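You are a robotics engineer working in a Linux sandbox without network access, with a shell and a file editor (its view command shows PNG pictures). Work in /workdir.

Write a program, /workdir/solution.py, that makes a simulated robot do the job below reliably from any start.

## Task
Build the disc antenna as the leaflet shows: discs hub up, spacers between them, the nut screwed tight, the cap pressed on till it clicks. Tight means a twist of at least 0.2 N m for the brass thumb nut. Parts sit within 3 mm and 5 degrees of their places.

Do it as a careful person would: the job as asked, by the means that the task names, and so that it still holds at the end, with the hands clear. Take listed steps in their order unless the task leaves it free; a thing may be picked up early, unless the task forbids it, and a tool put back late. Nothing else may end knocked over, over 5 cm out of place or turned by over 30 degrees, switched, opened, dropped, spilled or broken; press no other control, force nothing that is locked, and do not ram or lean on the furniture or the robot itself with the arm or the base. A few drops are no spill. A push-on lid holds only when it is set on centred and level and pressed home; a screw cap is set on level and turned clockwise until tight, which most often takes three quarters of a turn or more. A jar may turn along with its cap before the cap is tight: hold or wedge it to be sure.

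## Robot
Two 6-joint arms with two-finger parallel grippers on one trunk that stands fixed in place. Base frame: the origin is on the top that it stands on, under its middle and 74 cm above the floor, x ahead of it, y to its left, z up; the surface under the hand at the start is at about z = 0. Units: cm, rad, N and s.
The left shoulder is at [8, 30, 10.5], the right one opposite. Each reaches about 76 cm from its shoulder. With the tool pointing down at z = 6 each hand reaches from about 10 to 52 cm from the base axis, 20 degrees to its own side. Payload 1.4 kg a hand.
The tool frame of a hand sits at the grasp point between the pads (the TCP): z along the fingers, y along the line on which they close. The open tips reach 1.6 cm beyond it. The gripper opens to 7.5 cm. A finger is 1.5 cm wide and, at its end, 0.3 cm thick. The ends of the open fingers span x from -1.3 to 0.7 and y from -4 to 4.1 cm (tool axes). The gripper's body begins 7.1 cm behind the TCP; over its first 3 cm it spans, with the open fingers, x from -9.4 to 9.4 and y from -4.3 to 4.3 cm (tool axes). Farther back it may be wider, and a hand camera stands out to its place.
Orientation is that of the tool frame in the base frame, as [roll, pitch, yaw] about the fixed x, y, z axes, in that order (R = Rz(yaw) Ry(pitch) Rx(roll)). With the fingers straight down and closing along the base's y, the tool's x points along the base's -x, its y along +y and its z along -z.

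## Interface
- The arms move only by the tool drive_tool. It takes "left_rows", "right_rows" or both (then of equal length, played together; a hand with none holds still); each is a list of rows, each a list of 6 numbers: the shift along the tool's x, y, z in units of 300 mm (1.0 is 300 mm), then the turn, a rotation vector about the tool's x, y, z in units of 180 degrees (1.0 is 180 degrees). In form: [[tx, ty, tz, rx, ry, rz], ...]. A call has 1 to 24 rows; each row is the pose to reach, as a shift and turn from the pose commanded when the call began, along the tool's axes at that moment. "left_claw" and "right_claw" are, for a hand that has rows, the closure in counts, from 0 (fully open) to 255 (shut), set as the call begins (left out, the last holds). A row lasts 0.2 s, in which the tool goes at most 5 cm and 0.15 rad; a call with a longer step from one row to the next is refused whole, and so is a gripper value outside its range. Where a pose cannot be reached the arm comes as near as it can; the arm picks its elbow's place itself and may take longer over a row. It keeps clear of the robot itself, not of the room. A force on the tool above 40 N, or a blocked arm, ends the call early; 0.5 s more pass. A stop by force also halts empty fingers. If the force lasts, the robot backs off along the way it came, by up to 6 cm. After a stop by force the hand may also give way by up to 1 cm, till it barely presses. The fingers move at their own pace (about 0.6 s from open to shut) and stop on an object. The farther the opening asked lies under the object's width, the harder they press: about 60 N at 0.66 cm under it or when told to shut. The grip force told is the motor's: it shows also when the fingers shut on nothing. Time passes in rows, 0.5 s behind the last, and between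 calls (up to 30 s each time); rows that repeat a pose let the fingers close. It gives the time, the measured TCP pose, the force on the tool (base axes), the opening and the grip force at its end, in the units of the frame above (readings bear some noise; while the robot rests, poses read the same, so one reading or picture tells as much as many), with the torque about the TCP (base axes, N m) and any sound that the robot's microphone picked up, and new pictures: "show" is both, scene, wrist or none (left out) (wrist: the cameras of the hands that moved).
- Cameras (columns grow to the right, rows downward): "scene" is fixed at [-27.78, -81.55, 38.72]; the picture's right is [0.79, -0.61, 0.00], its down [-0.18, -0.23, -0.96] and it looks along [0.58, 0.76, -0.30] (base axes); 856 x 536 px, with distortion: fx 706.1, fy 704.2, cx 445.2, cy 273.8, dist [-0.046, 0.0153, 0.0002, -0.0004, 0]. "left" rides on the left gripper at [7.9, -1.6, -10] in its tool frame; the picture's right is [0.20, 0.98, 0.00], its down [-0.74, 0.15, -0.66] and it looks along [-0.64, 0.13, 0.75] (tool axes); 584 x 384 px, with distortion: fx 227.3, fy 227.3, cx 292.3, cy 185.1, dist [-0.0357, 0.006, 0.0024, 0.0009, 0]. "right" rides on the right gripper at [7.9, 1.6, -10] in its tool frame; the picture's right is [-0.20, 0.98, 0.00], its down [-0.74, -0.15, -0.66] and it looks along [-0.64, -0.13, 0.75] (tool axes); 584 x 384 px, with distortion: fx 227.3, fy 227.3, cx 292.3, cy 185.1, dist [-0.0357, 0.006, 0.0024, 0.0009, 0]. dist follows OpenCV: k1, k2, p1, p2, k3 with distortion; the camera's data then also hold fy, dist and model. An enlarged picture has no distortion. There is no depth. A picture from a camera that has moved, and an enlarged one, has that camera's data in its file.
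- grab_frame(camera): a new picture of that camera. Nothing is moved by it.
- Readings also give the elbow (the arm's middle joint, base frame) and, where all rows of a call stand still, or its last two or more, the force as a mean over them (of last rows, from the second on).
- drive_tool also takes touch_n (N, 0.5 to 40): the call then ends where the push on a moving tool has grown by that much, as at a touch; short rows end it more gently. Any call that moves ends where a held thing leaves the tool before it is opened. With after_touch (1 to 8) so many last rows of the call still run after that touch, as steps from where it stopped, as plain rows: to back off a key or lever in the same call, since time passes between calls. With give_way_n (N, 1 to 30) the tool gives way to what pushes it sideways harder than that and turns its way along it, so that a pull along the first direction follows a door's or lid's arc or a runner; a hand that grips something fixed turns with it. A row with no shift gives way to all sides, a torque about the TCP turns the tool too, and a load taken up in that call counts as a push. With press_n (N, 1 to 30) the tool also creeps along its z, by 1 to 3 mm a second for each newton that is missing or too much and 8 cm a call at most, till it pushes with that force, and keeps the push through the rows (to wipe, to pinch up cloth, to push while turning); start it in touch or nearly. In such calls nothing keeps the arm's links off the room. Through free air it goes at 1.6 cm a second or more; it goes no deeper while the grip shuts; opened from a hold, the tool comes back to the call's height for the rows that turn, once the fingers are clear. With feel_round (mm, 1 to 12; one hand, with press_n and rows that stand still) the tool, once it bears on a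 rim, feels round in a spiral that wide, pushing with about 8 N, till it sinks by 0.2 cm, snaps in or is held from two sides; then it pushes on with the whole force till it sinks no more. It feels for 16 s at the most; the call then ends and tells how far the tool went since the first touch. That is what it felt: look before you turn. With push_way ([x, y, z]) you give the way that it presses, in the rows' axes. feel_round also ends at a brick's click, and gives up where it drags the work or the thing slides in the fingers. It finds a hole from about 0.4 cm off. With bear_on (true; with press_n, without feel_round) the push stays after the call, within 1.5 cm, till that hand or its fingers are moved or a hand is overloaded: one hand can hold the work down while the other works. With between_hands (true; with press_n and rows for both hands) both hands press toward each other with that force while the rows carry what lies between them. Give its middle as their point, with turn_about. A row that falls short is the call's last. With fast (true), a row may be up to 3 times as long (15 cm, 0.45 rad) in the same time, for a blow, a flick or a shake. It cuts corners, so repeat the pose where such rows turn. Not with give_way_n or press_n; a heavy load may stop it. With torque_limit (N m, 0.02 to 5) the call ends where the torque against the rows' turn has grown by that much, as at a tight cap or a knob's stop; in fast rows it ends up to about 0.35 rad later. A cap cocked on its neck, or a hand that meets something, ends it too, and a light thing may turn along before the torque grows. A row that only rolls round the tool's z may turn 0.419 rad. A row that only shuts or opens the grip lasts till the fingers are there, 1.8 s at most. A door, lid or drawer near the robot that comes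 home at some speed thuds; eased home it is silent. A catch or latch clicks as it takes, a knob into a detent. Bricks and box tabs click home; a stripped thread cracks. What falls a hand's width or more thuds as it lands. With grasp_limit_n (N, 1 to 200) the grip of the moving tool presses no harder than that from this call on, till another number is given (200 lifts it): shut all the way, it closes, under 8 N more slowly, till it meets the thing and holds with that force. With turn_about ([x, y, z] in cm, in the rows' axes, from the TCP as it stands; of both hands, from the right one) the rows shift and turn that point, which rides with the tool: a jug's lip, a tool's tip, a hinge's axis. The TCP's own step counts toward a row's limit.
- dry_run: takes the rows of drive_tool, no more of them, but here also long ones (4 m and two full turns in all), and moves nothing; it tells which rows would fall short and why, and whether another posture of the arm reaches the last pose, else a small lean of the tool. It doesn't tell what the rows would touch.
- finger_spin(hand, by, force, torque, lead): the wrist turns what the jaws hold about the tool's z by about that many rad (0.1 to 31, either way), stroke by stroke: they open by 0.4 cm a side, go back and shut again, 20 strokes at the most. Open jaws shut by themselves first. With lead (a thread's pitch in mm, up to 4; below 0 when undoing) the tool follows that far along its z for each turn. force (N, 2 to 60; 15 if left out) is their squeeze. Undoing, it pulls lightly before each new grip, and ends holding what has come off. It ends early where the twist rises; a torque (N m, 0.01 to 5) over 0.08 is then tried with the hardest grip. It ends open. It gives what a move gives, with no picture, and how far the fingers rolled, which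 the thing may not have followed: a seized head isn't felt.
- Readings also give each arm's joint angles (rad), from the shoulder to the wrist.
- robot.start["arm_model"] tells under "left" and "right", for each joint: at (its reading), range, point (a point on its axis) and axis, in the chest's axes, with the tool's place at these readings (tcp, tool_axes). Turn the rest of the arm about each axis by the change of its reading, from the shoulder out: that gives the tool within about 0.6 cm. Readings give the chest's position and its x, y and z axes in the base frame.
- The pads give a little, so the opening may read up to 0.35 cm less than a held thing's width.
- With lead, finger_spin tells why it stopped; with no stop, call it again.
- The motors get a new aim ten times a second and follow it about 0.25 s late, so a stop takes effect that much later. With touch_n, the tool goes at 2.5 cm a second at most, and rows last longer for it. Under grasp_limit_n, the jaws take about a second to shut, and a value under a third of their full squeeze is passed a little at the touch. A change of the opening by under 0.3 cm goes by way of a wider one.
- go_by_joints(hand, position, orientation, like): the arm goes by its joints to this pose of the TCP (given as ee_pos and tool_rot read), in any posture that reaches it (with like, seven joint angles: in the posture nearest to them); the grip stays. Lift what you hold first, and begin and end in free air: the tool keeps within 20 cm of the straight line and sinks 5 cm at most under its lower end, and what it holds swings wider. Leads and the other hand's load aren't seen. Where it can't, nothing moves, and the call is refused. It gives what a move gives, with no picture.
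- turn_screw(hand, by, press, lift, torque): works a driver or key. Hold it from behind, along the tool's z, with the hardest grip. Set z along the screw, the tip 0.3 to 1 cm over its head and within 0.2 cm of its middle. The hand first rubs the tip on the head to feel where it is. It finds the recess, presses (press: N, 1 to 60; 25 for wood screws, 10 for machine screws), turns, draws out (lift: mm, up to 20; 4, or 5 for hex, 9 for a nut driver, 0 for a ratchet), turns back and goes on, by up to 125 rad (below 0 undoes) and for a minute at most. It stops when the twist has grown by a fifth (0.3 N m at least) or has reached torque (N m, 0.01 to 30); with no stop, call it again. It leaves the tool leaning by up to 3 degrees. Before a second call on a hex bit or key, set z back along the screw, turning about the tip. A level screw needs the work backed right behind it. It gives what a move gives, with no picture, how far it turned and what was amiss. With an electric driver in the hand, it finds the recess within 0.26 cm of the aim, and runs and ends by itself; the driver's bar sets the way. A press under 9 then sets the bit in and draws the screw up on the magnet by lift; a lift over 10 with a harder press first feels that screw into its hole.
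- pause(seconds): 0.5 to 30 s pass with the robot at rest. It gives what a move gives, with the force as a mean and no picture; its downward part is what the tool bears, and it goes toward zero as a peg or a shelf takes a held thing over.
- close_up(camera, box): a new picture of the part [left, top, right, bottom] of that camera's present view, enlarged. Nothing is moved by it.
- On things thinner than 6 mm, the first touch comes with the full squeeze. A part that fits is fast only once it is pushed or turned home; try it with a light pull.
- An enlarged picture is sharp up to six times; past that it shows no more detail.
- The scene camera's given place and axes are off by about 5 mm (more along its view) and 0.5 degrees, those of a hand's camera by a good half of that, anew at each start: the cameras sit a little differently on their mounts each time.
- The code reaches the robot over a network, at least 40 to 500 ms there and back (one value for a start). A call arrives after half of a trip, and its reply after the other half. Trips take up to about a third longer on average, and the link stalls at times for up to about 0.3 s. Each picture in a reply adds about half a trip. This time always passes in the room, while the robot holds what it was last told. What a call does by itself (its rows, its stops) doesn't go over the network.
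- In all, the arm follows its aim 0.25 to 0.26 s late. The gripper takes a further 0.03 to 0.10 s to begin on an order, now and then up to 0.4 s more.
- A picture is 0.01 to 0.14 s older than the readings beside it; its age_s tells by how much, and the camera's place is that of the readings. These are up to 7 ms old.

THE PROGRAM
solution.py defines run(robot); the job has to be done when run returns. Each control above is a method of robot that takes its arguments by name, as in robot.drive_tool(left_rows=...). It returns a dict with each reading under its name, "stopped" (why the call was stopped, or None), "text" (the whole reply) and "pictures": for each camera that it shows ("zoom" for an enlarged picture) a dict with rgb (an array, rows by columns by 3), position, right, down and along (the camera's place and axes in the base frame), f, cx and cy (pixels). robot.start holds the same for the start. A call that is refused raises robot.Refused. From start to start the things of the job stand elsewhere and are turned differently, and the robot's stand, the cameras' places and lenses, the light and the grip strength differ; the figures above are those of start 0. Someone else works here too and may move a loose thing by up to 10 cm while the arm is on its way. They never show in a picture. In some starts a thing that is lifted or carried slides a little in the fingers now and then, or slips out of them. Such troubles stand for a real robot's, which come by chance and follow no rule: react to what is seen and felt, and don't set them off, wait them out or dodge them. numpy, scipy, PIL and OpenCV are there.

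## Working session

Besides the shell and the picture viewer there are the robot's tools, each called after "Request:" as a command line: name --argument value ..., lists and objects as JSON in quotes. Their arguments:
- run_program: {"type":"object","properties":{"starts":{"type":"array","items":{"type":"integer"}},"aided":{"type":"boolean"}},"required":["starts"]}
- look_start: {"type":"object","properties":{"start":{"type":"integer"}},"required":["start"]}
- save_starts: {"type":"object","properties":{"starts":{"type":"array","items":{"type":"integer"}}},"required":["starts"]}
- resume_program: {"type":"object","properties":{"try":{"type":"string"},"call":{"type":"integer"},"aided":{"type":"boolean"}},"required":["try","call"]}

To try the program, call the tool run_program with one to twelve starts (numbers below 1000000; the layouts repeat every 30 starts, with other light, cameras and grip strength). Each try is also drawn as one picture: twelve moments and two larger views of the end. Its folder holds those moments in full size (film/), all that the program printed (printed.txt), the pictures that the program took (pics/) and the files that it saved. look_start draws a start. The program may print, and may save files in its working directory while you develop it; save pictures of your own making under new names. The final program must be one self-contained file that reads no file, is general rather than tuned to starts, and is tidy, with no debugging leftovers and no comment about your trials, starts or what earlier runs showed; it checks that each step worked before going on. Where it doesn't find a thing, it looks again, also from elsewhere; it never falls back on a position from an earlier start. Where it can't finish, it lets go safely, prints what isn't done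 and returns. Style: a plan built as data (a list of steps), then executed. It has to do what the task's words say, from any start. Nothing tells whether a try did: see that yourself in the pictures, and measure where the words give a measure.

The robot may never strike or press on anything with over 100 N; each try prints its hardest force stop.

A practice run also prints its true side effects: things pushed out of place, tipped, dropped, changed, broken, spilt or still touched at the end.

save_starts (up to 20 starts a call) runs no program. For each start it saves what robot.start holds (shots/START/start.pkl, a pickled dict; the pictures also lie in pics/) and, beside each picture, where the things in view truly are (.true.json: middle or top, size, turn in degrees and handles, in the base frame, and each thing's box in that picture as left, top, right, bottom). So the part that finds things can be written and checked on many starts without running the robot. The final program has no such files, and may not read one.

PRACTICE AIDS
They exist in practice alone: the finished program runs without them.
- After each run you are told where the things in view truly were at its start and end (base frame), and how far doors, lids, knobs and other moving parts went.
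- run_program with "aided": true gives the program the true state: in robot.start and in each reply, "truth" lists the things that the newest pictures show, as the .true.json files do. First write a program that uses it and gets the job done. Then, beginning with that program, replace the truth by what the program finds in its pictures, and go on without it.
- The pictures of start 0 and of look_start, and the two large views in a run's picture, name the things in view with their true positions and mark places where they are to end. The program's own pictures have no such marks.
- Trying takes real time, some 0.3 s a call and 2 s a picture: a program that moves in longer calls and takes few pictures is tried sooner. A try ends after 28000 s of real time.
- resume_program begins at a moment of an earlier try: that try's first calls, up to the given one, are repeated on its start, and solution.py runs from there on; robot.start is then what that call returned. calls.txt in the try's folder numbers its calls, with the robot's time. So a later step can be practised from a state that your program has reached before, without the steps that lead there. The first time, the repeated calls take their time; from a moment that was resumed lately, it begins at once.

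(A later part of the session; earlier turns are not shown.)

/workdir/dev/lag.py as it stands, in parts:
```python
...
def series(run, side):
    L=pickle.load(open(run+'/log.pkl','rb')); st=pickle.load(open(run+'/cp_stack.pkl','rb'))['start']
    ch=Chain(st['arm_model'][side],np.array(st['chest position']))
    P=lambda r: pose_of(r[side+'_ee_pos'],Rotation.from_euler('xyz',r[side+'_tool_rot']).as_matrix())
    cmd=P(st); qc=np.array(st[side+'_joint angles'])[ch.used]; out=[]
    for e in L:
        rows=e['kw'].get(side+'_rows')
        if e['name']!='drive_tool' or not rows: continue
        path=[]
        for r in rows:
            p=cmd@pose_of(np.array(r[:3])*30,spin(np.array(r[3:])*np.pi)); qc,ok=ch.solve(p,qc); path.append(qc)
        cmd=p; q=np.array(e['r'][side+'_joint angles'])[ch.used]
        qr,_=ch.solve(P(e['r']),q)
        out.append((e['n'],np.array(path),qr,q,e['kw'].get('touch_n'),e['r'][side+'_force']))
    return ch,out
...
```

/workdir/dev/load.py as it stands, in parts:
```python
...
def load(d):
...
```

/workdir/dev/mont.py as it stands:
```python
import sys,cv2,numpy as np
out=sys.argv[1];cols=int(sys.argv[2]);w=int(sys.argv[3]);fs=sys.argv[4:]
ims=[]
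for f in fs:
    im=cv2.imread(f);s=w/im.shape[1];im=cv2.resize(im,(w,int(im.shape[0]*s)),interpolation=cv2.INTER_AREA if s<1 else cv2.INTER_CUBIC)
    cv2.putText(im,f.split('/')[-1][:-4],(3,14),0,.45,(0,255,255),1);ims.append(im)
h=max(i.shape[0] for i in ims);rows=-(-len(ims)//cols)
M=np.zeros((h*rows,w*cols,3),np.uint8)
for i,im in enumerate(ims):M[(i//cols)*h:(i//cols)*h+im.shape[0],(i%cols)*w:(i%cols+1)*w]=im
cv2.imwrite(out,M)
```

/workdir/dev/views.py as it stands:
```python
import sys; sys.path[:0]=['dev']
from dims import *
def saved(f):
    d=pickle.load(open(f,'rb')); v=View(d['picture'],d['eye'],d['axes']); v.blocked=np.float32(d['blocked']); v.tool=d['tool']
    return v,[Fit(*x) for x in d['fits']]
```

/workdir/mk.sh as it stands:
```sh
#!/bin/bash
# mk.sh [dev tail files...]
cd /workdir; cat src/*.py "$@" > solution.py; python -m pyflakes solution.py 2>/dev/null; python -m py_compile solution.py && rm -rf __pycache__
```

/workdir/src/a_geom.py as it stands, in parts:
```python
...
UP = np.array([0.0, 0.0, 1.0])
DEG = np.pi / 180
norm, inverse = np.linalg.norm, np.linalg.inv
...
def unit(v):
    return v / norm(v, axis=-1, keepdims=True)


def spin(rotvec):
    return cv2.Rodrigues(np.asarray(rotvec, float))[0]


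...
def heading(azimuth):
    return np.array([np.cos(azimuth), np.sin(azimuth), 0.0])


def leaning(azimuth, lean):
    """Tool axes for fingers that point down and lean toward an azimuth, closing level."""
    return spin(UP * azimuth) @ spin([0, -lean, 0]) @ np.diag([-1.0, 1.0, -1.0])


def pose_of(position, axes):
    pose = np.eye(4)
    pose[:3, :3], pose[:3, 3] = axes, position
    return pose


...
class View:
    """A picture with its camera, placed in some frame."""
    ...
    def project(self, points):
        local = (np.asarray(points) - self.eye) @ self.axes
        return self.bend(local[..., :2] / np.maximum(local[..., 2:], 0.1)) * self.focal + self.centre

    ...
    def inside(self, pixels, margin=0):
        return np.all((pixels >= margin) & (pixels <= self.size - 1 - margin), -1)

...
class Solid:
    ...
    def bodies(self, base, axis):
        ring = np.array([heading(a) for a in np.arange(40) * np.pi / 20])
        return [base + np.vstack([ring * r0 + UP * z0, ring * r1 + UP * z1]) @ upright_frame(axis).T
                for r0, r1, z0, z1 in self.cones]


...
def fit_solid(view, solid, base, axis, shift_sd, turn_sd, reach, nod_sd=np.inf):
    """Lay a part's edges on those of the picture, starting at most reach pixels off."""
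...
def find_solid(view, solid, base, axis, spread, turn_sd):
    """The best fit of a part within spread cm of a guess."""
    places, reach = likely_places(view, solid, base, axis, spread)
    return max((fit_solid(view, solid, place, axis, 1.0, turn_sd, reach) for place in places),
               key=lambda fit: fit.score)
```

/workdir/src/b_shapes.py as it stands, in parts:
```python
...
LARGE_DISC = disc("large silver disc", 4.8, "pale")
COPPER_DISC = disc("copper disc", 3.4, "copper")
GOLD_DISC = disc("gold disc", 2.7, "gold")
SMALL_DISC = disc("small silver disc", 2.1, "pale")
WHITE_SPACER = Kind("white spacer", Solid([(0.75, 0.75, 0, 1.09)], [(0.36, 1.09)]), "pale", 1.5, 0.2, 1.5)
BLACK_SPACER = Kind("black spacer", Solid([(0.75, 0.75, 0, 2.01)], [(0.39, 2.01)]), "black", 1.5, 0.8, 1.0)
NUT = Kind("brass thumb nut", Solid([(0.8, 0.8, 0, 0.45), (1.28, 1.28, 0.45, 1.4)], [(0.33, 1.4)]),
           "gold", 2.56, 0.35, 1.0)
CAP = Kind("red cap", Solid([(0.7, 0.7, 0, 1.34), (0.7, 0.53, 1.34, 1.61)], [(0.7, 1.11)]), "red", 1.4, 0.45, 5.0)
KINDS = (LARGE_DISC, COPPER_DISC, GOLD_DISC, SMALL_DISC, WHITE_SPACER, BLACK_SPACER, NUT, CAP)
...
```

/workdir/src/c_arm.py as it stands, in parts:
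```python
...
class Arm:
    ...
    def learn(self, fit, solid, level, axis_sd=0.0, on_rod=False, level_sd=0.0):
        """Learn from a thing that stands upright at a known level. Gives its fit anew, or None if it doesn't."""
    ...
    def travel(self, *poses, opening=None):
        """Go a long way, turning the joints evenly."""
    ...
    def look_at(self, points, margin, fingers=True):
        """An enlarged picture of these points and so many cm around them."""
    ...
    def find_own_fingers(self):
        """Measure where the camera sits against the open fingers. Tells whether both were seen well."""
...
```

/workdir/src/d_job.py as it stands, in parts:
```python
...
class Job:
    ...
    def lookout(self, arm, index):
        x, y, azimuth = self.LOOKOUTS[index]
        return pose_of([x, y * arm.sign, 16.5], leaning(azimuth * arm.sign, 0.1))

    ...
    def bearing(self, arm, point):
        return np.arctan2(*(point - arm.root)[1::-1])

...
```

View /tmp/a.png

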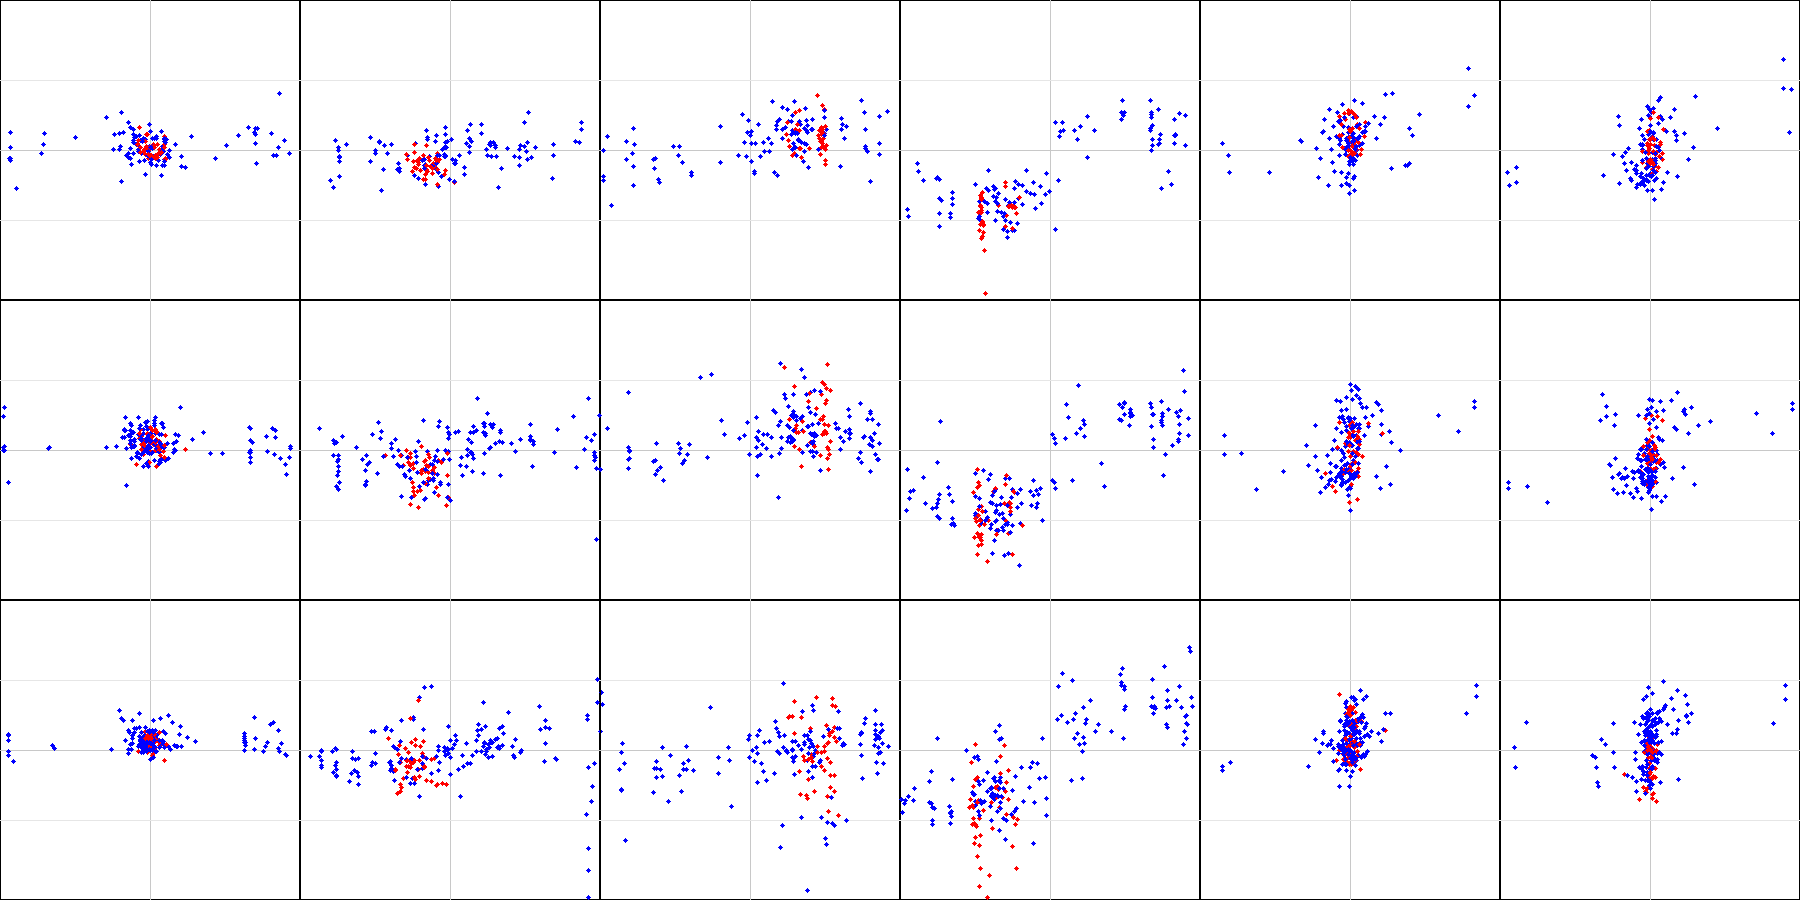

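```bash
cd /workdir && ls runs/018_start9/o05*.jpg runs/018_start9/o049*.jpg | tr '\n' ' '; python dev/mont.py /tmp/m.jpg 2 900 $(ls runs/018_start9/*inspect.jpg | tail -2) $(ls runs/018_start9/*held.jpg | tail -1) $(ls runs/018_start9/*rod.jpg | tail -1)
```

```text
runs/018_start9/o0496_inspect.jpg runs/018_start9/o0498_inspect.jpg runs/018_start9/o0501_inspect.jpg runs/018_start9/o0508_held.jpg runs/018_start9/o0510_held.jpg runs/018_start9/o0511_rod.jpg runs/018_start9/o0513_rod.jpg runs/018_start9/o0517_rod.jpg runs/018_start9/o0521_held.jpg runs/018_start9/o0522_rod.jpg 
```

View /tmp/m.jpg

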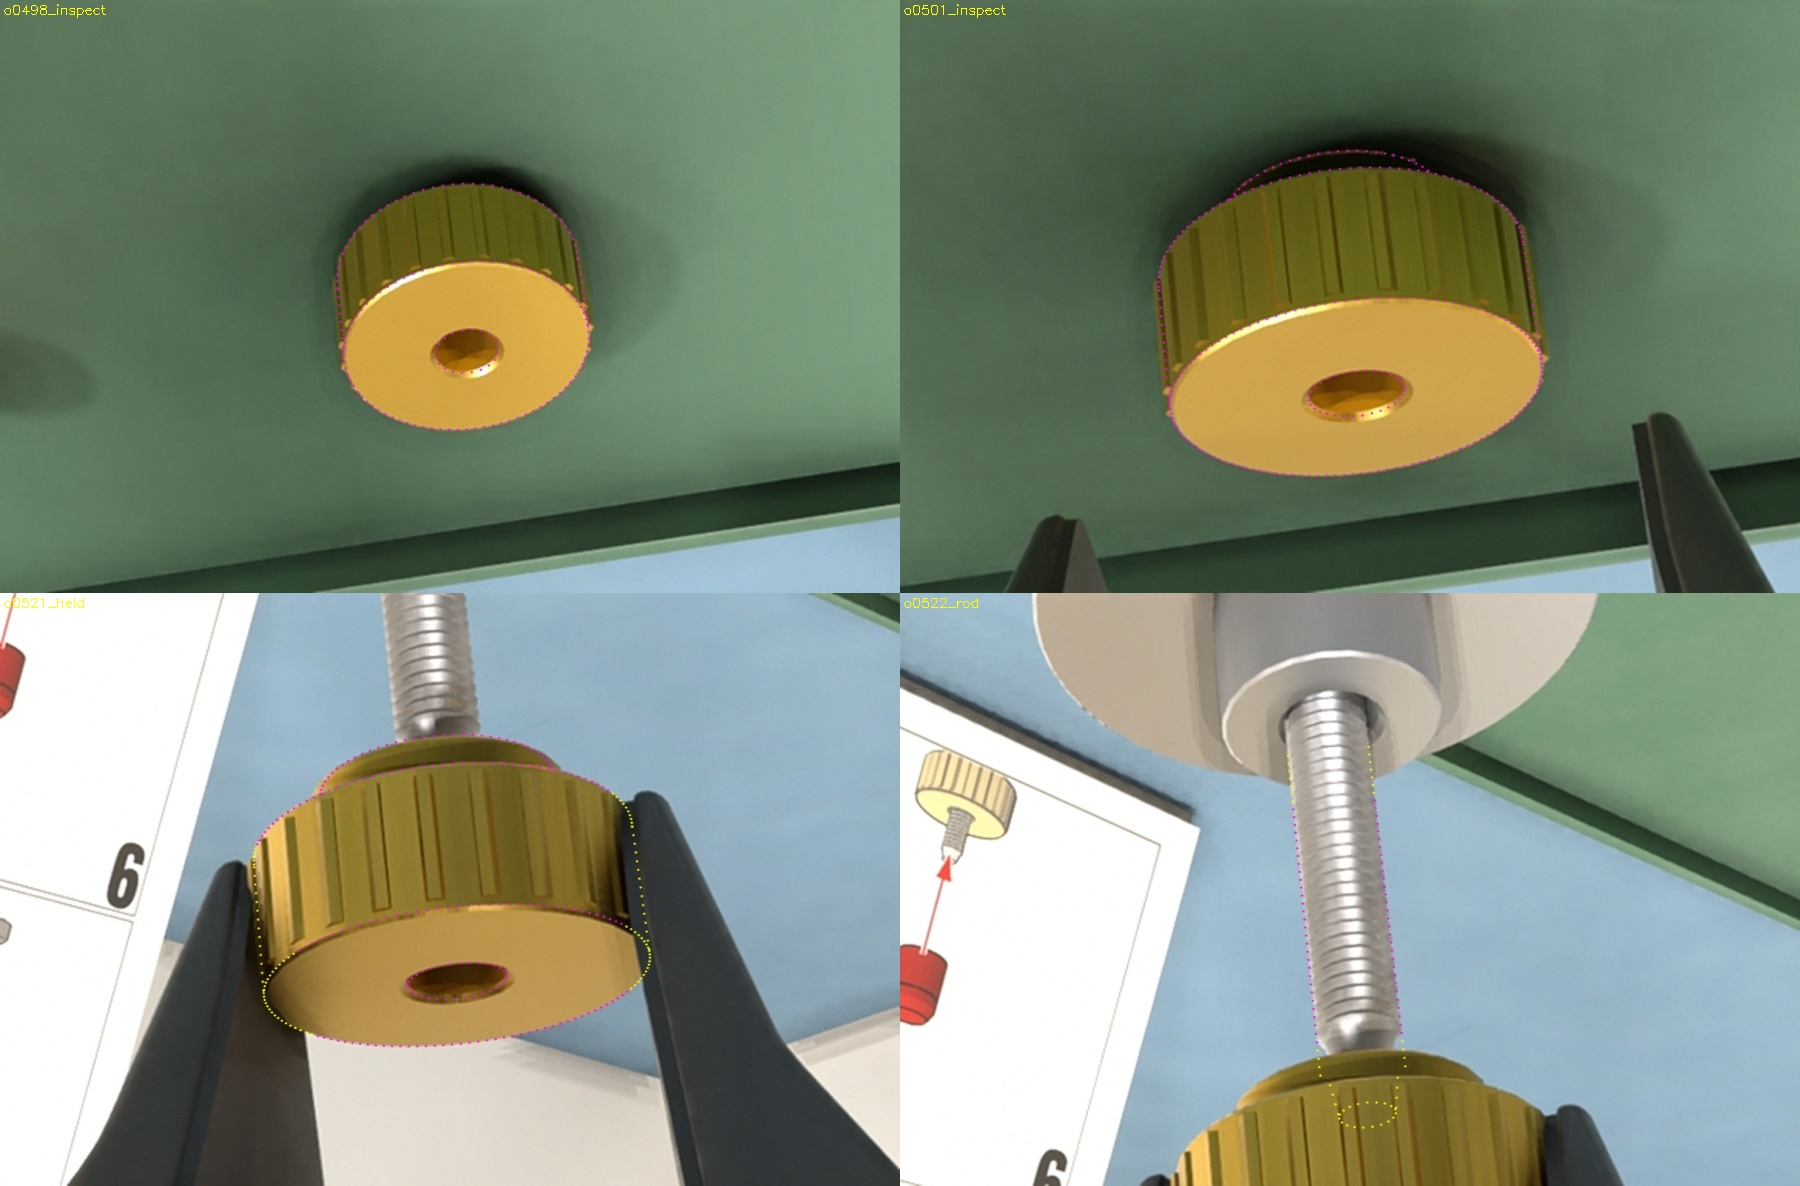

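```bash
cd /workdir && cat > dev/e10.py <<'E'
NAMES = {'large silver disc': LARGE_DISC, 'copper disc': COPPER_DISC, 'gold disc': GOLD_DISC, 'small silver disc': SMALL_DISC, 'short white spacer': WHITE_SPACER, 'long black spacer': BLACK_SPACER, 'brass thumb nut': NUT, 'red tip cap': CAP}
def main(robot):
    J = Job(robot); D = []
    things = [(NAMES[t['name']], np.r_[t['centre'][:2], 0.4]) for t in robot.start['truth'] if t['name'] in NAMES]
    for side, a in J.arms.items():
        a.find_own_fingers()
        mine = [t for t in things if (t[1][1] - np.mean([x[1][1] for x in things if x[0] in (LARGE_DISC, COPPER_DISC, GOLD_DISC)]) > -22) == (side == 'left')]
        c = np.mean([t[1] for t in mine], 0); az = J.bearing(a, c); r = norm((c - a.root)[:2])
        for i, (back, z, lean) in enumerate([(2, 13, 0.1), (-2, 7.5, 0.56)]):
            a.travel(pose_of(a.root + heading(az) * max(r - back, 22 if i == 0 else 27) + UP * z, leaning(az, lean)), opening=0.2 if i == 0 else 7)
            for kind, base in sorted(mine, key=lambda t: t[0].axis_sd):
                w = a.view(a.lens, a.pose)
                if not w.inside(w.project(np.vstack(kind.solid.bodies(base, UP))), 12).all(): continue
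                view = a.look_at(np.vstack(kind.solid.bodies(base, UP)), 1.6)
                fit = find_solid(view, kind.solid, base, UP, 2.0, 5 * DEG)
                if fit.score > 0.6:
                    D.append(dict(group=(side, i), kind=KINDS.index(kind), true=base, picture=view.picture, blocked=view.blocked > 0, eye=view.eye, axes=view.axes, base=fit.base, axis=fit.axis))
                    if i == 0 and kind.axis_sd < 0.01: a.learn(fit, kind.solid, 0.4, kind.axis_sd)
        a.travel(J.lookout(a, 0))
    pickle.dump(D, open('cal.pkl', 'wb')); print(len(D))
E
./mk.sh dev/hook.py dev/e10.py
```

```text
(no output)
```

Request:
run_program --starts '[1,5,10,12]' --aided true

```text
start 1: the program ran to its end; ended at 17 s after 27 calls; force stops 0; side effects: none; picture: runs/020_start1/film.png
truly, at the start (base frame, cm): antenna foot middle [26.7, 1.8, 10.4], turned -61.0 degrees; large silver disc middle [36.0, 32.4, 1.0], turned -88.0 degrees; short white spacer middle [22.8, -22.5, 1.0], turned -90.0 degrees; copper disc middle [37.5, 21.9, 1.0], turned -88.0 degrees; short white spacer middle [22.8, -29.5, 1.0], turned -90.0 degrees; gold disc middle [24.2, 33.2, 1.0], turned -88.0 degrees; long black spacer middle [22.8, -36.5, 1.4], turned -90.0 degrees; small silver disc middle [23.7, 20.9, 1.0], turned -88.0 degrees; long black spacer middle [28.0, -21.9, 1.4], turned 50.0 degrees; small silver disc middle [28.5, 26.1, 1.0], turned -88.0 degrees; long black spacer middle [29.4, -29.5, 1.4], turned -90.0 degrees; small silver disc middle [36.2, -23.6, 1.0], turned 93.0 degrees; brass thumb nut middle [37.4, -30.7, 1.1], turned -90.0 degrees; red tip cap middle [37.4, -36.9, 1.2], turned -90.0 degrees; spacer tray middle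 [30.6, -29.5, 0.6], turned -90.0 degrees; disc tray middle [30.6, 27.4, 0.6], turned -88.0 degrees
truly, at the end (base frame, cm): antenna foot middle [26.7, 1.8, 10.4], turned -61.0 degrees; large silver disc middle [36.0, 32.4, 1.0], turned -88.0 degrees; short white spacer middle [22.8, -22.5, 1.0], turned -90.0 degrees; copper disc middle [37.5, 21.9, 1.0], turned -88.0 degrees; short white spacer middle [22.8, -29.5, 1.0], turned -90.0 degrees; gold disc middle [24.2, 33.2, 1.0], turned -88.0 degrees; long black spacer middle [22.8, -36.5, 1.4], turned -90.0 degrees; small silver disc middle [23.7, 20.9, 1.0], turned -88.0 degrees; long black spacer middle [28.0, -21.9, 1.4], turned 50.0 degrees; small silver disc middle [28.5, 26.1, 1.0], turned -88.0 degrees; long black spacer middle [29.4, -29.5, 1.4], turned -90.0 degrees; small silver disc middle [36.2, -23.6, 1.0], turned 93.0 degrees; brass thumb nut middle [37.4, -30.7, 1.1], turned -90.0 degrees; red tip cap middle [37.4, -36.9, 1.2], turned -90.0 degrees; spacer tray middle [30.6, -29.5, 0.6], turned -90.0 degrees; disc tray middle [30.6, 27.4, 0.6], turned -88.0 degrees
      learn [-0.06 -2.64  0.66] chi 2.7
      learn [-0.1   0.5   0.53] chi 0.5
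      learn [-0.07 -0.41 -0.3 ] chi 0.7
      learn [-0.05  0.06 -0.34] chi 0.4
      learn [ 0.1  -1.41  0.83] chi 1.5
17

start 5: the program ran to its end; ended at 14 s after 20 calls; force stops 0; side effects: none; picture: runs/020_start5/film.png
truly, at the start (base frame, cm): antenna foot middle [20.3, -7.5, 10.4], turned 28.0 degrees; large silver disc middle [31.4, 27.4, 1.0], turned -93.0 degrees; short white spacer middle [19.2, -28.9, 1.0], turned 127.0 degrees; copper disc middle [32.0, 16.8, 1.0], turned -93.0 degrees; short white spacer middle [17.8, -34.5, 1.0], turned -90.0 degrees; gold disc middle [19.7, 29.2, 1.0], turned -93.0 degrees; long black spacer middle [17.8, -41.5, 1.4], turned -90.0 degrees; small silver disc middle [18.2, 17.0, 1.0], turned -93.0 degrees; long black spacer middle [24.4, -27.5, 1.4], turned -90.0 degrees; small silver disc middle [23.4, 21.8, 1.0], turned -93.0 degrees; long black spacer middle [24.4, -34.5, 1.4], turned -90.0 degrees; small silver disc middle [32.4, -28.5, 1.0], turned -90.0 degrees; brass thumb nut middle [32.4, -35.7, 1.1], turned -90.0 degrees; red tip cap middle [33.2, -40.1, 1.2], turned 93.0 degrees; spacer tray middle [25.6, -34.5, 0.6], turned -90.0 degrees; disc tray middle [25.7, 22.9, 0.6], turned -93.0 degrees
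truly, at the end (base frame, cm): antenna foot middle [20.3, -7.5, 10.4], turned 28.0 degrees; large silver disc middle [31.4, 27.4, 1.0], turned -93.0 degrees; short white spacer middle [19.2, -28.9, 1.0], turned 127.0 degrees; copper disc middle [32.0, 16.8, 1.0], turned -93.0 degrees; short white spacer middle [17.8, -34.5, 1.0], turned -90.0 degrees; gold disc middle [19.7, 29.2, 1.0], turned -93.0 degrees; long black spacer middle [17.8, -41.5, 1.4], turned -90.0 degrees; small silver disc middle [18.2, 17.0, 1.0], turned -93.0 degrees; long black spacer middle [24.4, -27.5, 1.4], turned -90.0 degrees; small silver disc middle [23.4, 21.8, 1.0], turned -93.0 degrees; long black spacer middle [24.4, -34.5, 1.4], turned -90.0 degrees; small silver disc middle [32.4, -28.5, 1.0], turned -90.0 degrees; brass thumb nut middle [32.4, -35.7, 1.1], turned -90.0 degrees; red tip cap middle [33.2, -40.1, 1.2], turned 93.0 degrees; spacer tray middle [25.6, -34.5, 0.6], turned -90.0 degrees; disc tray middle [25.7, 22.9, 0.6], turned -93.0 degrees
      learn [0.26 1.45 0.7 ] chi 1.2
      learn [0.02 0.37 0.41] chi 0.7
      learn [ 0.08 -0.01 -0.16] chi 0.4
      learn [ 0.29 -0.   -0.48] chi 0.2
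10

start 10: the program ran to its end; ended at 14 s after 26 calls; force stops 0; side effects: none; picture: runs/020_start10/film.png
truly, at the start (base frame, cm): antenna foot middle [19.7, 2.4, 10.4], turned -67.0 degrees; large silver disc middle [41.5, 36.6, 1.0], turned -89.0 degrees; copper disc middle [42.8, 26.0, 1.0], turned -89.0 degrees; short white spacer middle [27.8, -24.5, 1.0], turned -90.0 degrees; gold disc middle [29.7, 39.2, 1.0], turned -117.0 degrees; long black spacer middle [27.8, -31.5, 1.4], turned -90.0 degrees; small silver disc middle [29.0, 25.4, 1.0], turned -89.0 degrees; long black spacer middle [34.4, -17.5, 1.4], turned -90.0 degrees; small silver disc middle [33.9, 30.5, 1.0], turned -89.0 degrees; long black spacer middle [34.9, -26.0, 1.4], turned 54.0 degrees; small silver disc middle [42.4, -18.5, 1.0], turned -90.0 degrees; brass thumb nut middle [42.4, -25.7, 1.1], turned -90.0 degrees; red tip cap middle [42.4, -31.9, 1.2], turned -90.0 degrees; disc tray middle [36.1, 31.7, 0.6], turned -89.0 degrees; spacer tray middle [35.6, -24.5, 0.6], turned -90.0 degrees; red test lead middle [38.1, -47.0, 0.3]
truly, at the end (base frame, cm): antenna foot middle [19.7, 2.4, 10.4], turned -67.0 degrees; large silver disc middle [41.5, 36.6, 1.0], turned -89.0 degrees; short white spacer middle [26.4, -16.1, 1.0], turned -112.0 degrees; copper disc middle [42.8, 26.0, 1.0], turned -89.0 degrees; short white spacer middle [27.8, -24.5, 1.0], turned -90.0 degrees; gold disc middle [29.7, 39.2, 1.0], turned -117.0 degrees; long black spacer middle [27.8, -31.5, 1.4], turned -90.0 degrees; small silver disc middle [29.0, 25.4, 1.0], turned -89.0 degrees; long black spacer middle [34.4, -17.5, 1.4], turned -90.0 degrees; small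 silver disc middle [33.9, 30.5, 1.0], turned -89.0 degrees; long black spacer middle [34.9, -26.0, 1.4], turned 54.0 degrees; small silver disc middle [42.4, -18.5, 1.0], turned -90.0 degrees; brass thumb nut middle [42.4, -25.7, 1.1], turned -90.0 degrees; red tip cap middle [42.4, -31.9, 1.2], turned -90.0 degrees; spacer tray middle [35.6, -24.5, 0.6], turned -90.0 degrees; red test plug middle [25.9, -45.0, 0.6], turned 90.0 degrees
      learn [ 0.78  1.5  -2.65] chi 2.8
      learn [-0.06  0.52  0.14] chi 0.2
      learn [-0.1  -0.91 -0.34] chi 2.5
      learn [-0.06 -0.03 -0.03] chi 0.2
      learn [-0.19 -1.27  2.31] chi 3.5
16

start 12: the program ran to its end; ended at 18 s after 26 calls; force stops 0; side effects: none; picture: runs/020_start12/film.png
truly, at the start (base frame, cm): antenna foot middle [21.3, 3.5, 10.4], turned -13.0 degrees; large silver disc middle [35.7, 32.1, 1.0], turned -89.0 degrees; short white spacer middle [22.8, -22.5, 1.0], turned -90.0 degrees; copper disc middle [37.1, 21.6, 1.0], turned -89.0 degrees; short white spacer middle [22.8, -29.5, 1.0], turned -90.0 degrees; gold disc middle [24.0, 33.1, 1.0], turned -89.0 degrees; long black spacer middle [21.8, -35.0, 1.4], turned 29.0 degrees; small silver disc middle [23.3, 20.8, 1.0], turned -89.0 degrees; long black spacer middle [29.7, -21.5, 1.4], turned 7.0 degrees; small silver disc middle [28.2, 26.0, 1.0], turned -89.0 degrees; long black spacer middle [29.4, -29.5, 1.4], turned -90.0 degrees; small silver disc middle [36.3, -23.2, 1.0], turned -104.0 degrees; brass thumb nut middle [37.4, -30.7, 1.1], turned -90.0 degrees; red tip cap middle [37.4, -36.9, 1.2], turned -90.0 degrees; spacer tray middle [30.6, -29.5, 0.6], turned -90.0 degrees; disc tray middle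 [30.4, 27.2, 0.6], turned -89.0 degrees
truly, at the end (base frame, cm): antenna foot middle [21.3, 3.5, 10.4], turned -13.0 degrees; large silver disc middle [35.7, 32.1, 1.0], turned -89.0 degrees; short white spacer middle [22.8, -22.5, 1.0], turned -90.0 degrees; copper disc middle [37.1, 21.6, 1.0], turned -89.0 degrees; short white spacer middle [22.8, -29.5, 1.0], turned -90.0 degrees; gold disc middle [24.0, 33.1, 1.0], turned -89.0 degrees; long black spacer middle [21.8, -35.0, 1.4], turned 29.0 degrees; small silver disc middle [23.3, 20.8, 1.0], turned -89.0 degrees; long black spacer middle [29.7, -21.5, 1.4], turned 7.0 degrees; small silver disc middle [28.2, 26.0, 1.0], turned -89.0 degrees; long black spacer middle [29.4, -29.5, 1.4], turned -90.0 degrees; small silver disc middle [36.3, -23.2, 1.0], turned -104.0 degrees; brass thumb nut middle [37.4, -30.7, 1.1], turned -90.0 degrees; red tip cap middle [37.4, -36.9, 1.2], turned -90.0 degrees; spacer tray middle [30.6, -29.5, 0.6], turned -90.0 degrees; disc tray middle [30.4, 27.2, 0.6], turned -89.0 degrees
      learn [ 0.57  0.75 -1.25] chi 0.8
      learn [-0.08  0.71  0.16] chi 0.5
      learn [-0.08 -0.11 -0.55] chi 0.9
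      learn [0.29 0.2  0.52] chi 0.7
16
```

```bash
cd /workdir && cat > dev/scale.py <<'E'
import sys; sys.path[:0]=['dev']
from views import *
from scipy.optimize import least_squares
D=[]
for f in sorted(glob.glob('runs/020_*/cal.pkl')):
    for d in pickle.load(open(f,'rb')):
        d['g']=(f,)+d['group']; v=View(d['picture'],d['eye'],d['axes']); v.blocked=np.float32(d['blocked'])
        k=KINDS[d['kind']]; fit=fit_solid(v,k.solid,d['base'],d['axis'],1.0,5*DEG,6); fit=fit_solid(v,k.solid,fit.base,fit.axis,1.0,5*DEG,4)
        d['mid']=fit.base+fit.axis*k.solid.middle; d['tm']=d['true']+UP*k.solid.middle; d['ax']=fit.axis; d['score']=fit.score; D.append(d)
G=sorted({d['g'] for d in D})
# undo the changing correction: work in the camera frame
for d in D:
    pic_=d['picture']; A=np.stack([pic_['right'],pic_['down'],pic_['along']],1); U,_,Vt=np.linalg.svd(A); A=U@Vt
    d['p']=A@(d['axes'].T@(d['mid']-d['eye'])); d['a']=A@(d['axes'].T@d['ax']); d['e']=np.array(pic_['position'])
def res(x,show=False):
    s=x[:8]; out=[]
    for d in D:
        t=x[8+6*G.index(d['g']):][:6]; R=spin(t[3:]); ray=unit(R@d['p'])
        r=d['e']+t[:3]+R@d['p']*(1+s[d['kind']])-d['tm']; al=r@ray; tilt=np.cross(UP,R@d['a'])
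        out+=list((r-al*ray)/0.035)+[al/0.07]+list(tilt[:2]/(KINDS[d['kind']].axis_sd+0.1*DEG))
        if show: d['rep']=(al/norm(d['p'])*100-100*s[d['kind']],tilt@unit(np.cross(UP,ray))/DEG)
    return np.r_[out,x[8:]/np.tile([3,3,3,.2,.2,.2],len(G))]
x=least_squares(res,np.zeros(8+6*len(G)),loss='soft_l1').x; res(x,True)
for i,k in enumerate(KINDS):
    print('%-18s scale %+.2f%%'%(k.name,100*x[i]),'| far',np.array([d['rep'][0] for d in D if d['kind']==i and d['g'][2]==0]).round(1),'near',np.array([d['rep'][0] for d in D if d['kind']==i and d['g'][2]==1]).round(1),'nod',np.array([d['rep'][1] for d in D if d['kind']==i]).round(1))
E
python dev/scale.py
```

```text
large silver disc  scale -0.52% | far [0.6 0.5 0.7 0.4] near [0.5 0.4 0.5] nod [-0.3  0.   0.1 -0.  -0.2  0.  -0.1]
copper disc        scale -0.57% | far [0.5 0.5 0.6 0.5] near [0.7 0.5 0.7 0.6] nod [-0.4 -0.1 -0.3 -0.  -0.3 -0.1 -0.2 -0. ]
gold disc          scale -0.69% | far [0.6 0.7] near [] nod [-0.2 -0.5]
small silver disc  scale -0.68% | far [0.5 0.8 0.4 1.2 0.5 0.6 0.9 0.7] near [0.6 0.6 0.8] nod [ 0.2 -0.7 -0.1 -0.1 -0.5 -0.   0.2 -0.5 -0.2  0.2  0. ]
white spacer       scale -0.43% | far [0.3 0.5] near [] nod [-0.8 -1.1]
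black spacer       scale -1.21% | far [1.5 1.3 0.8 1.2 1.  1.1 1.1 1.4 1.2 1.8] near [1.1 1.3 1.1] nod [ 0.5  0.4 -0.1 -0.1  0.3 -0.1  0.2 -0.3  0.3  0.6  0.5 -0.2  1.3]
brass thumb nut    scale +0.59% | far [ 1.3 -2.1  1.1 -0.7] near [-0.7 -0.7 -0.8 -0.6] nod [ 1.9 -0.3  0.4 -0.2  1.5 -0.2  0.1  0. ]
red cap            scale -0.35% | far [ 0.3  0.4  0.4 -0. ] near [0.6 0.4 0.4 0.3] nod [-4.  -2.1 -3.5 -2.2 -4.1 -2.  -3.  -2.4]
```

```bash
cd /workdir; wc -l src/*.py dev/*.py; cat mk.sh
```

```text
  325 src/a_geom.py
  215 src/b_shapes.py
  239 src/c_arm.py
  270 src/d_job.py
   74 dev/base.py
   23 dev/det.py
   23 dev/dims.py
   48 dev/dims2.py
   23 dev/e1.py
   20 dev/e10.py
   31 dev/e2.py
   33 dev/e3.py
   10 dev/e4.py
   27 dev/e5.py
   14 dev/e6.py
   22 dev/e7.py
   12 dev/e8.py
   24 dev/e9.py
   42 dev/hook.py
   31 dev/kin.py
   20 dev/lag.py
   18 dev/load.py
   10 dev/mont.py
   14 dev/rod.py
   23 dev/rod2.py
   25 dev/scale.py
   66 dev/study.py
   29 dev/study2.py
   17 dev/tip.py
   28 dev/tip2.py
   14 dev/tip3.py
    5 dev/views.py
 1775 total
#!/bin/bash
# mk.sh [dev tail files...]
cd /workdir; cat src/*.py "$@" > solution.py; python -m pyflakes solution.py 2>/dev/null; python -m py_compile solution.py && rm -rf __pycache__
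```

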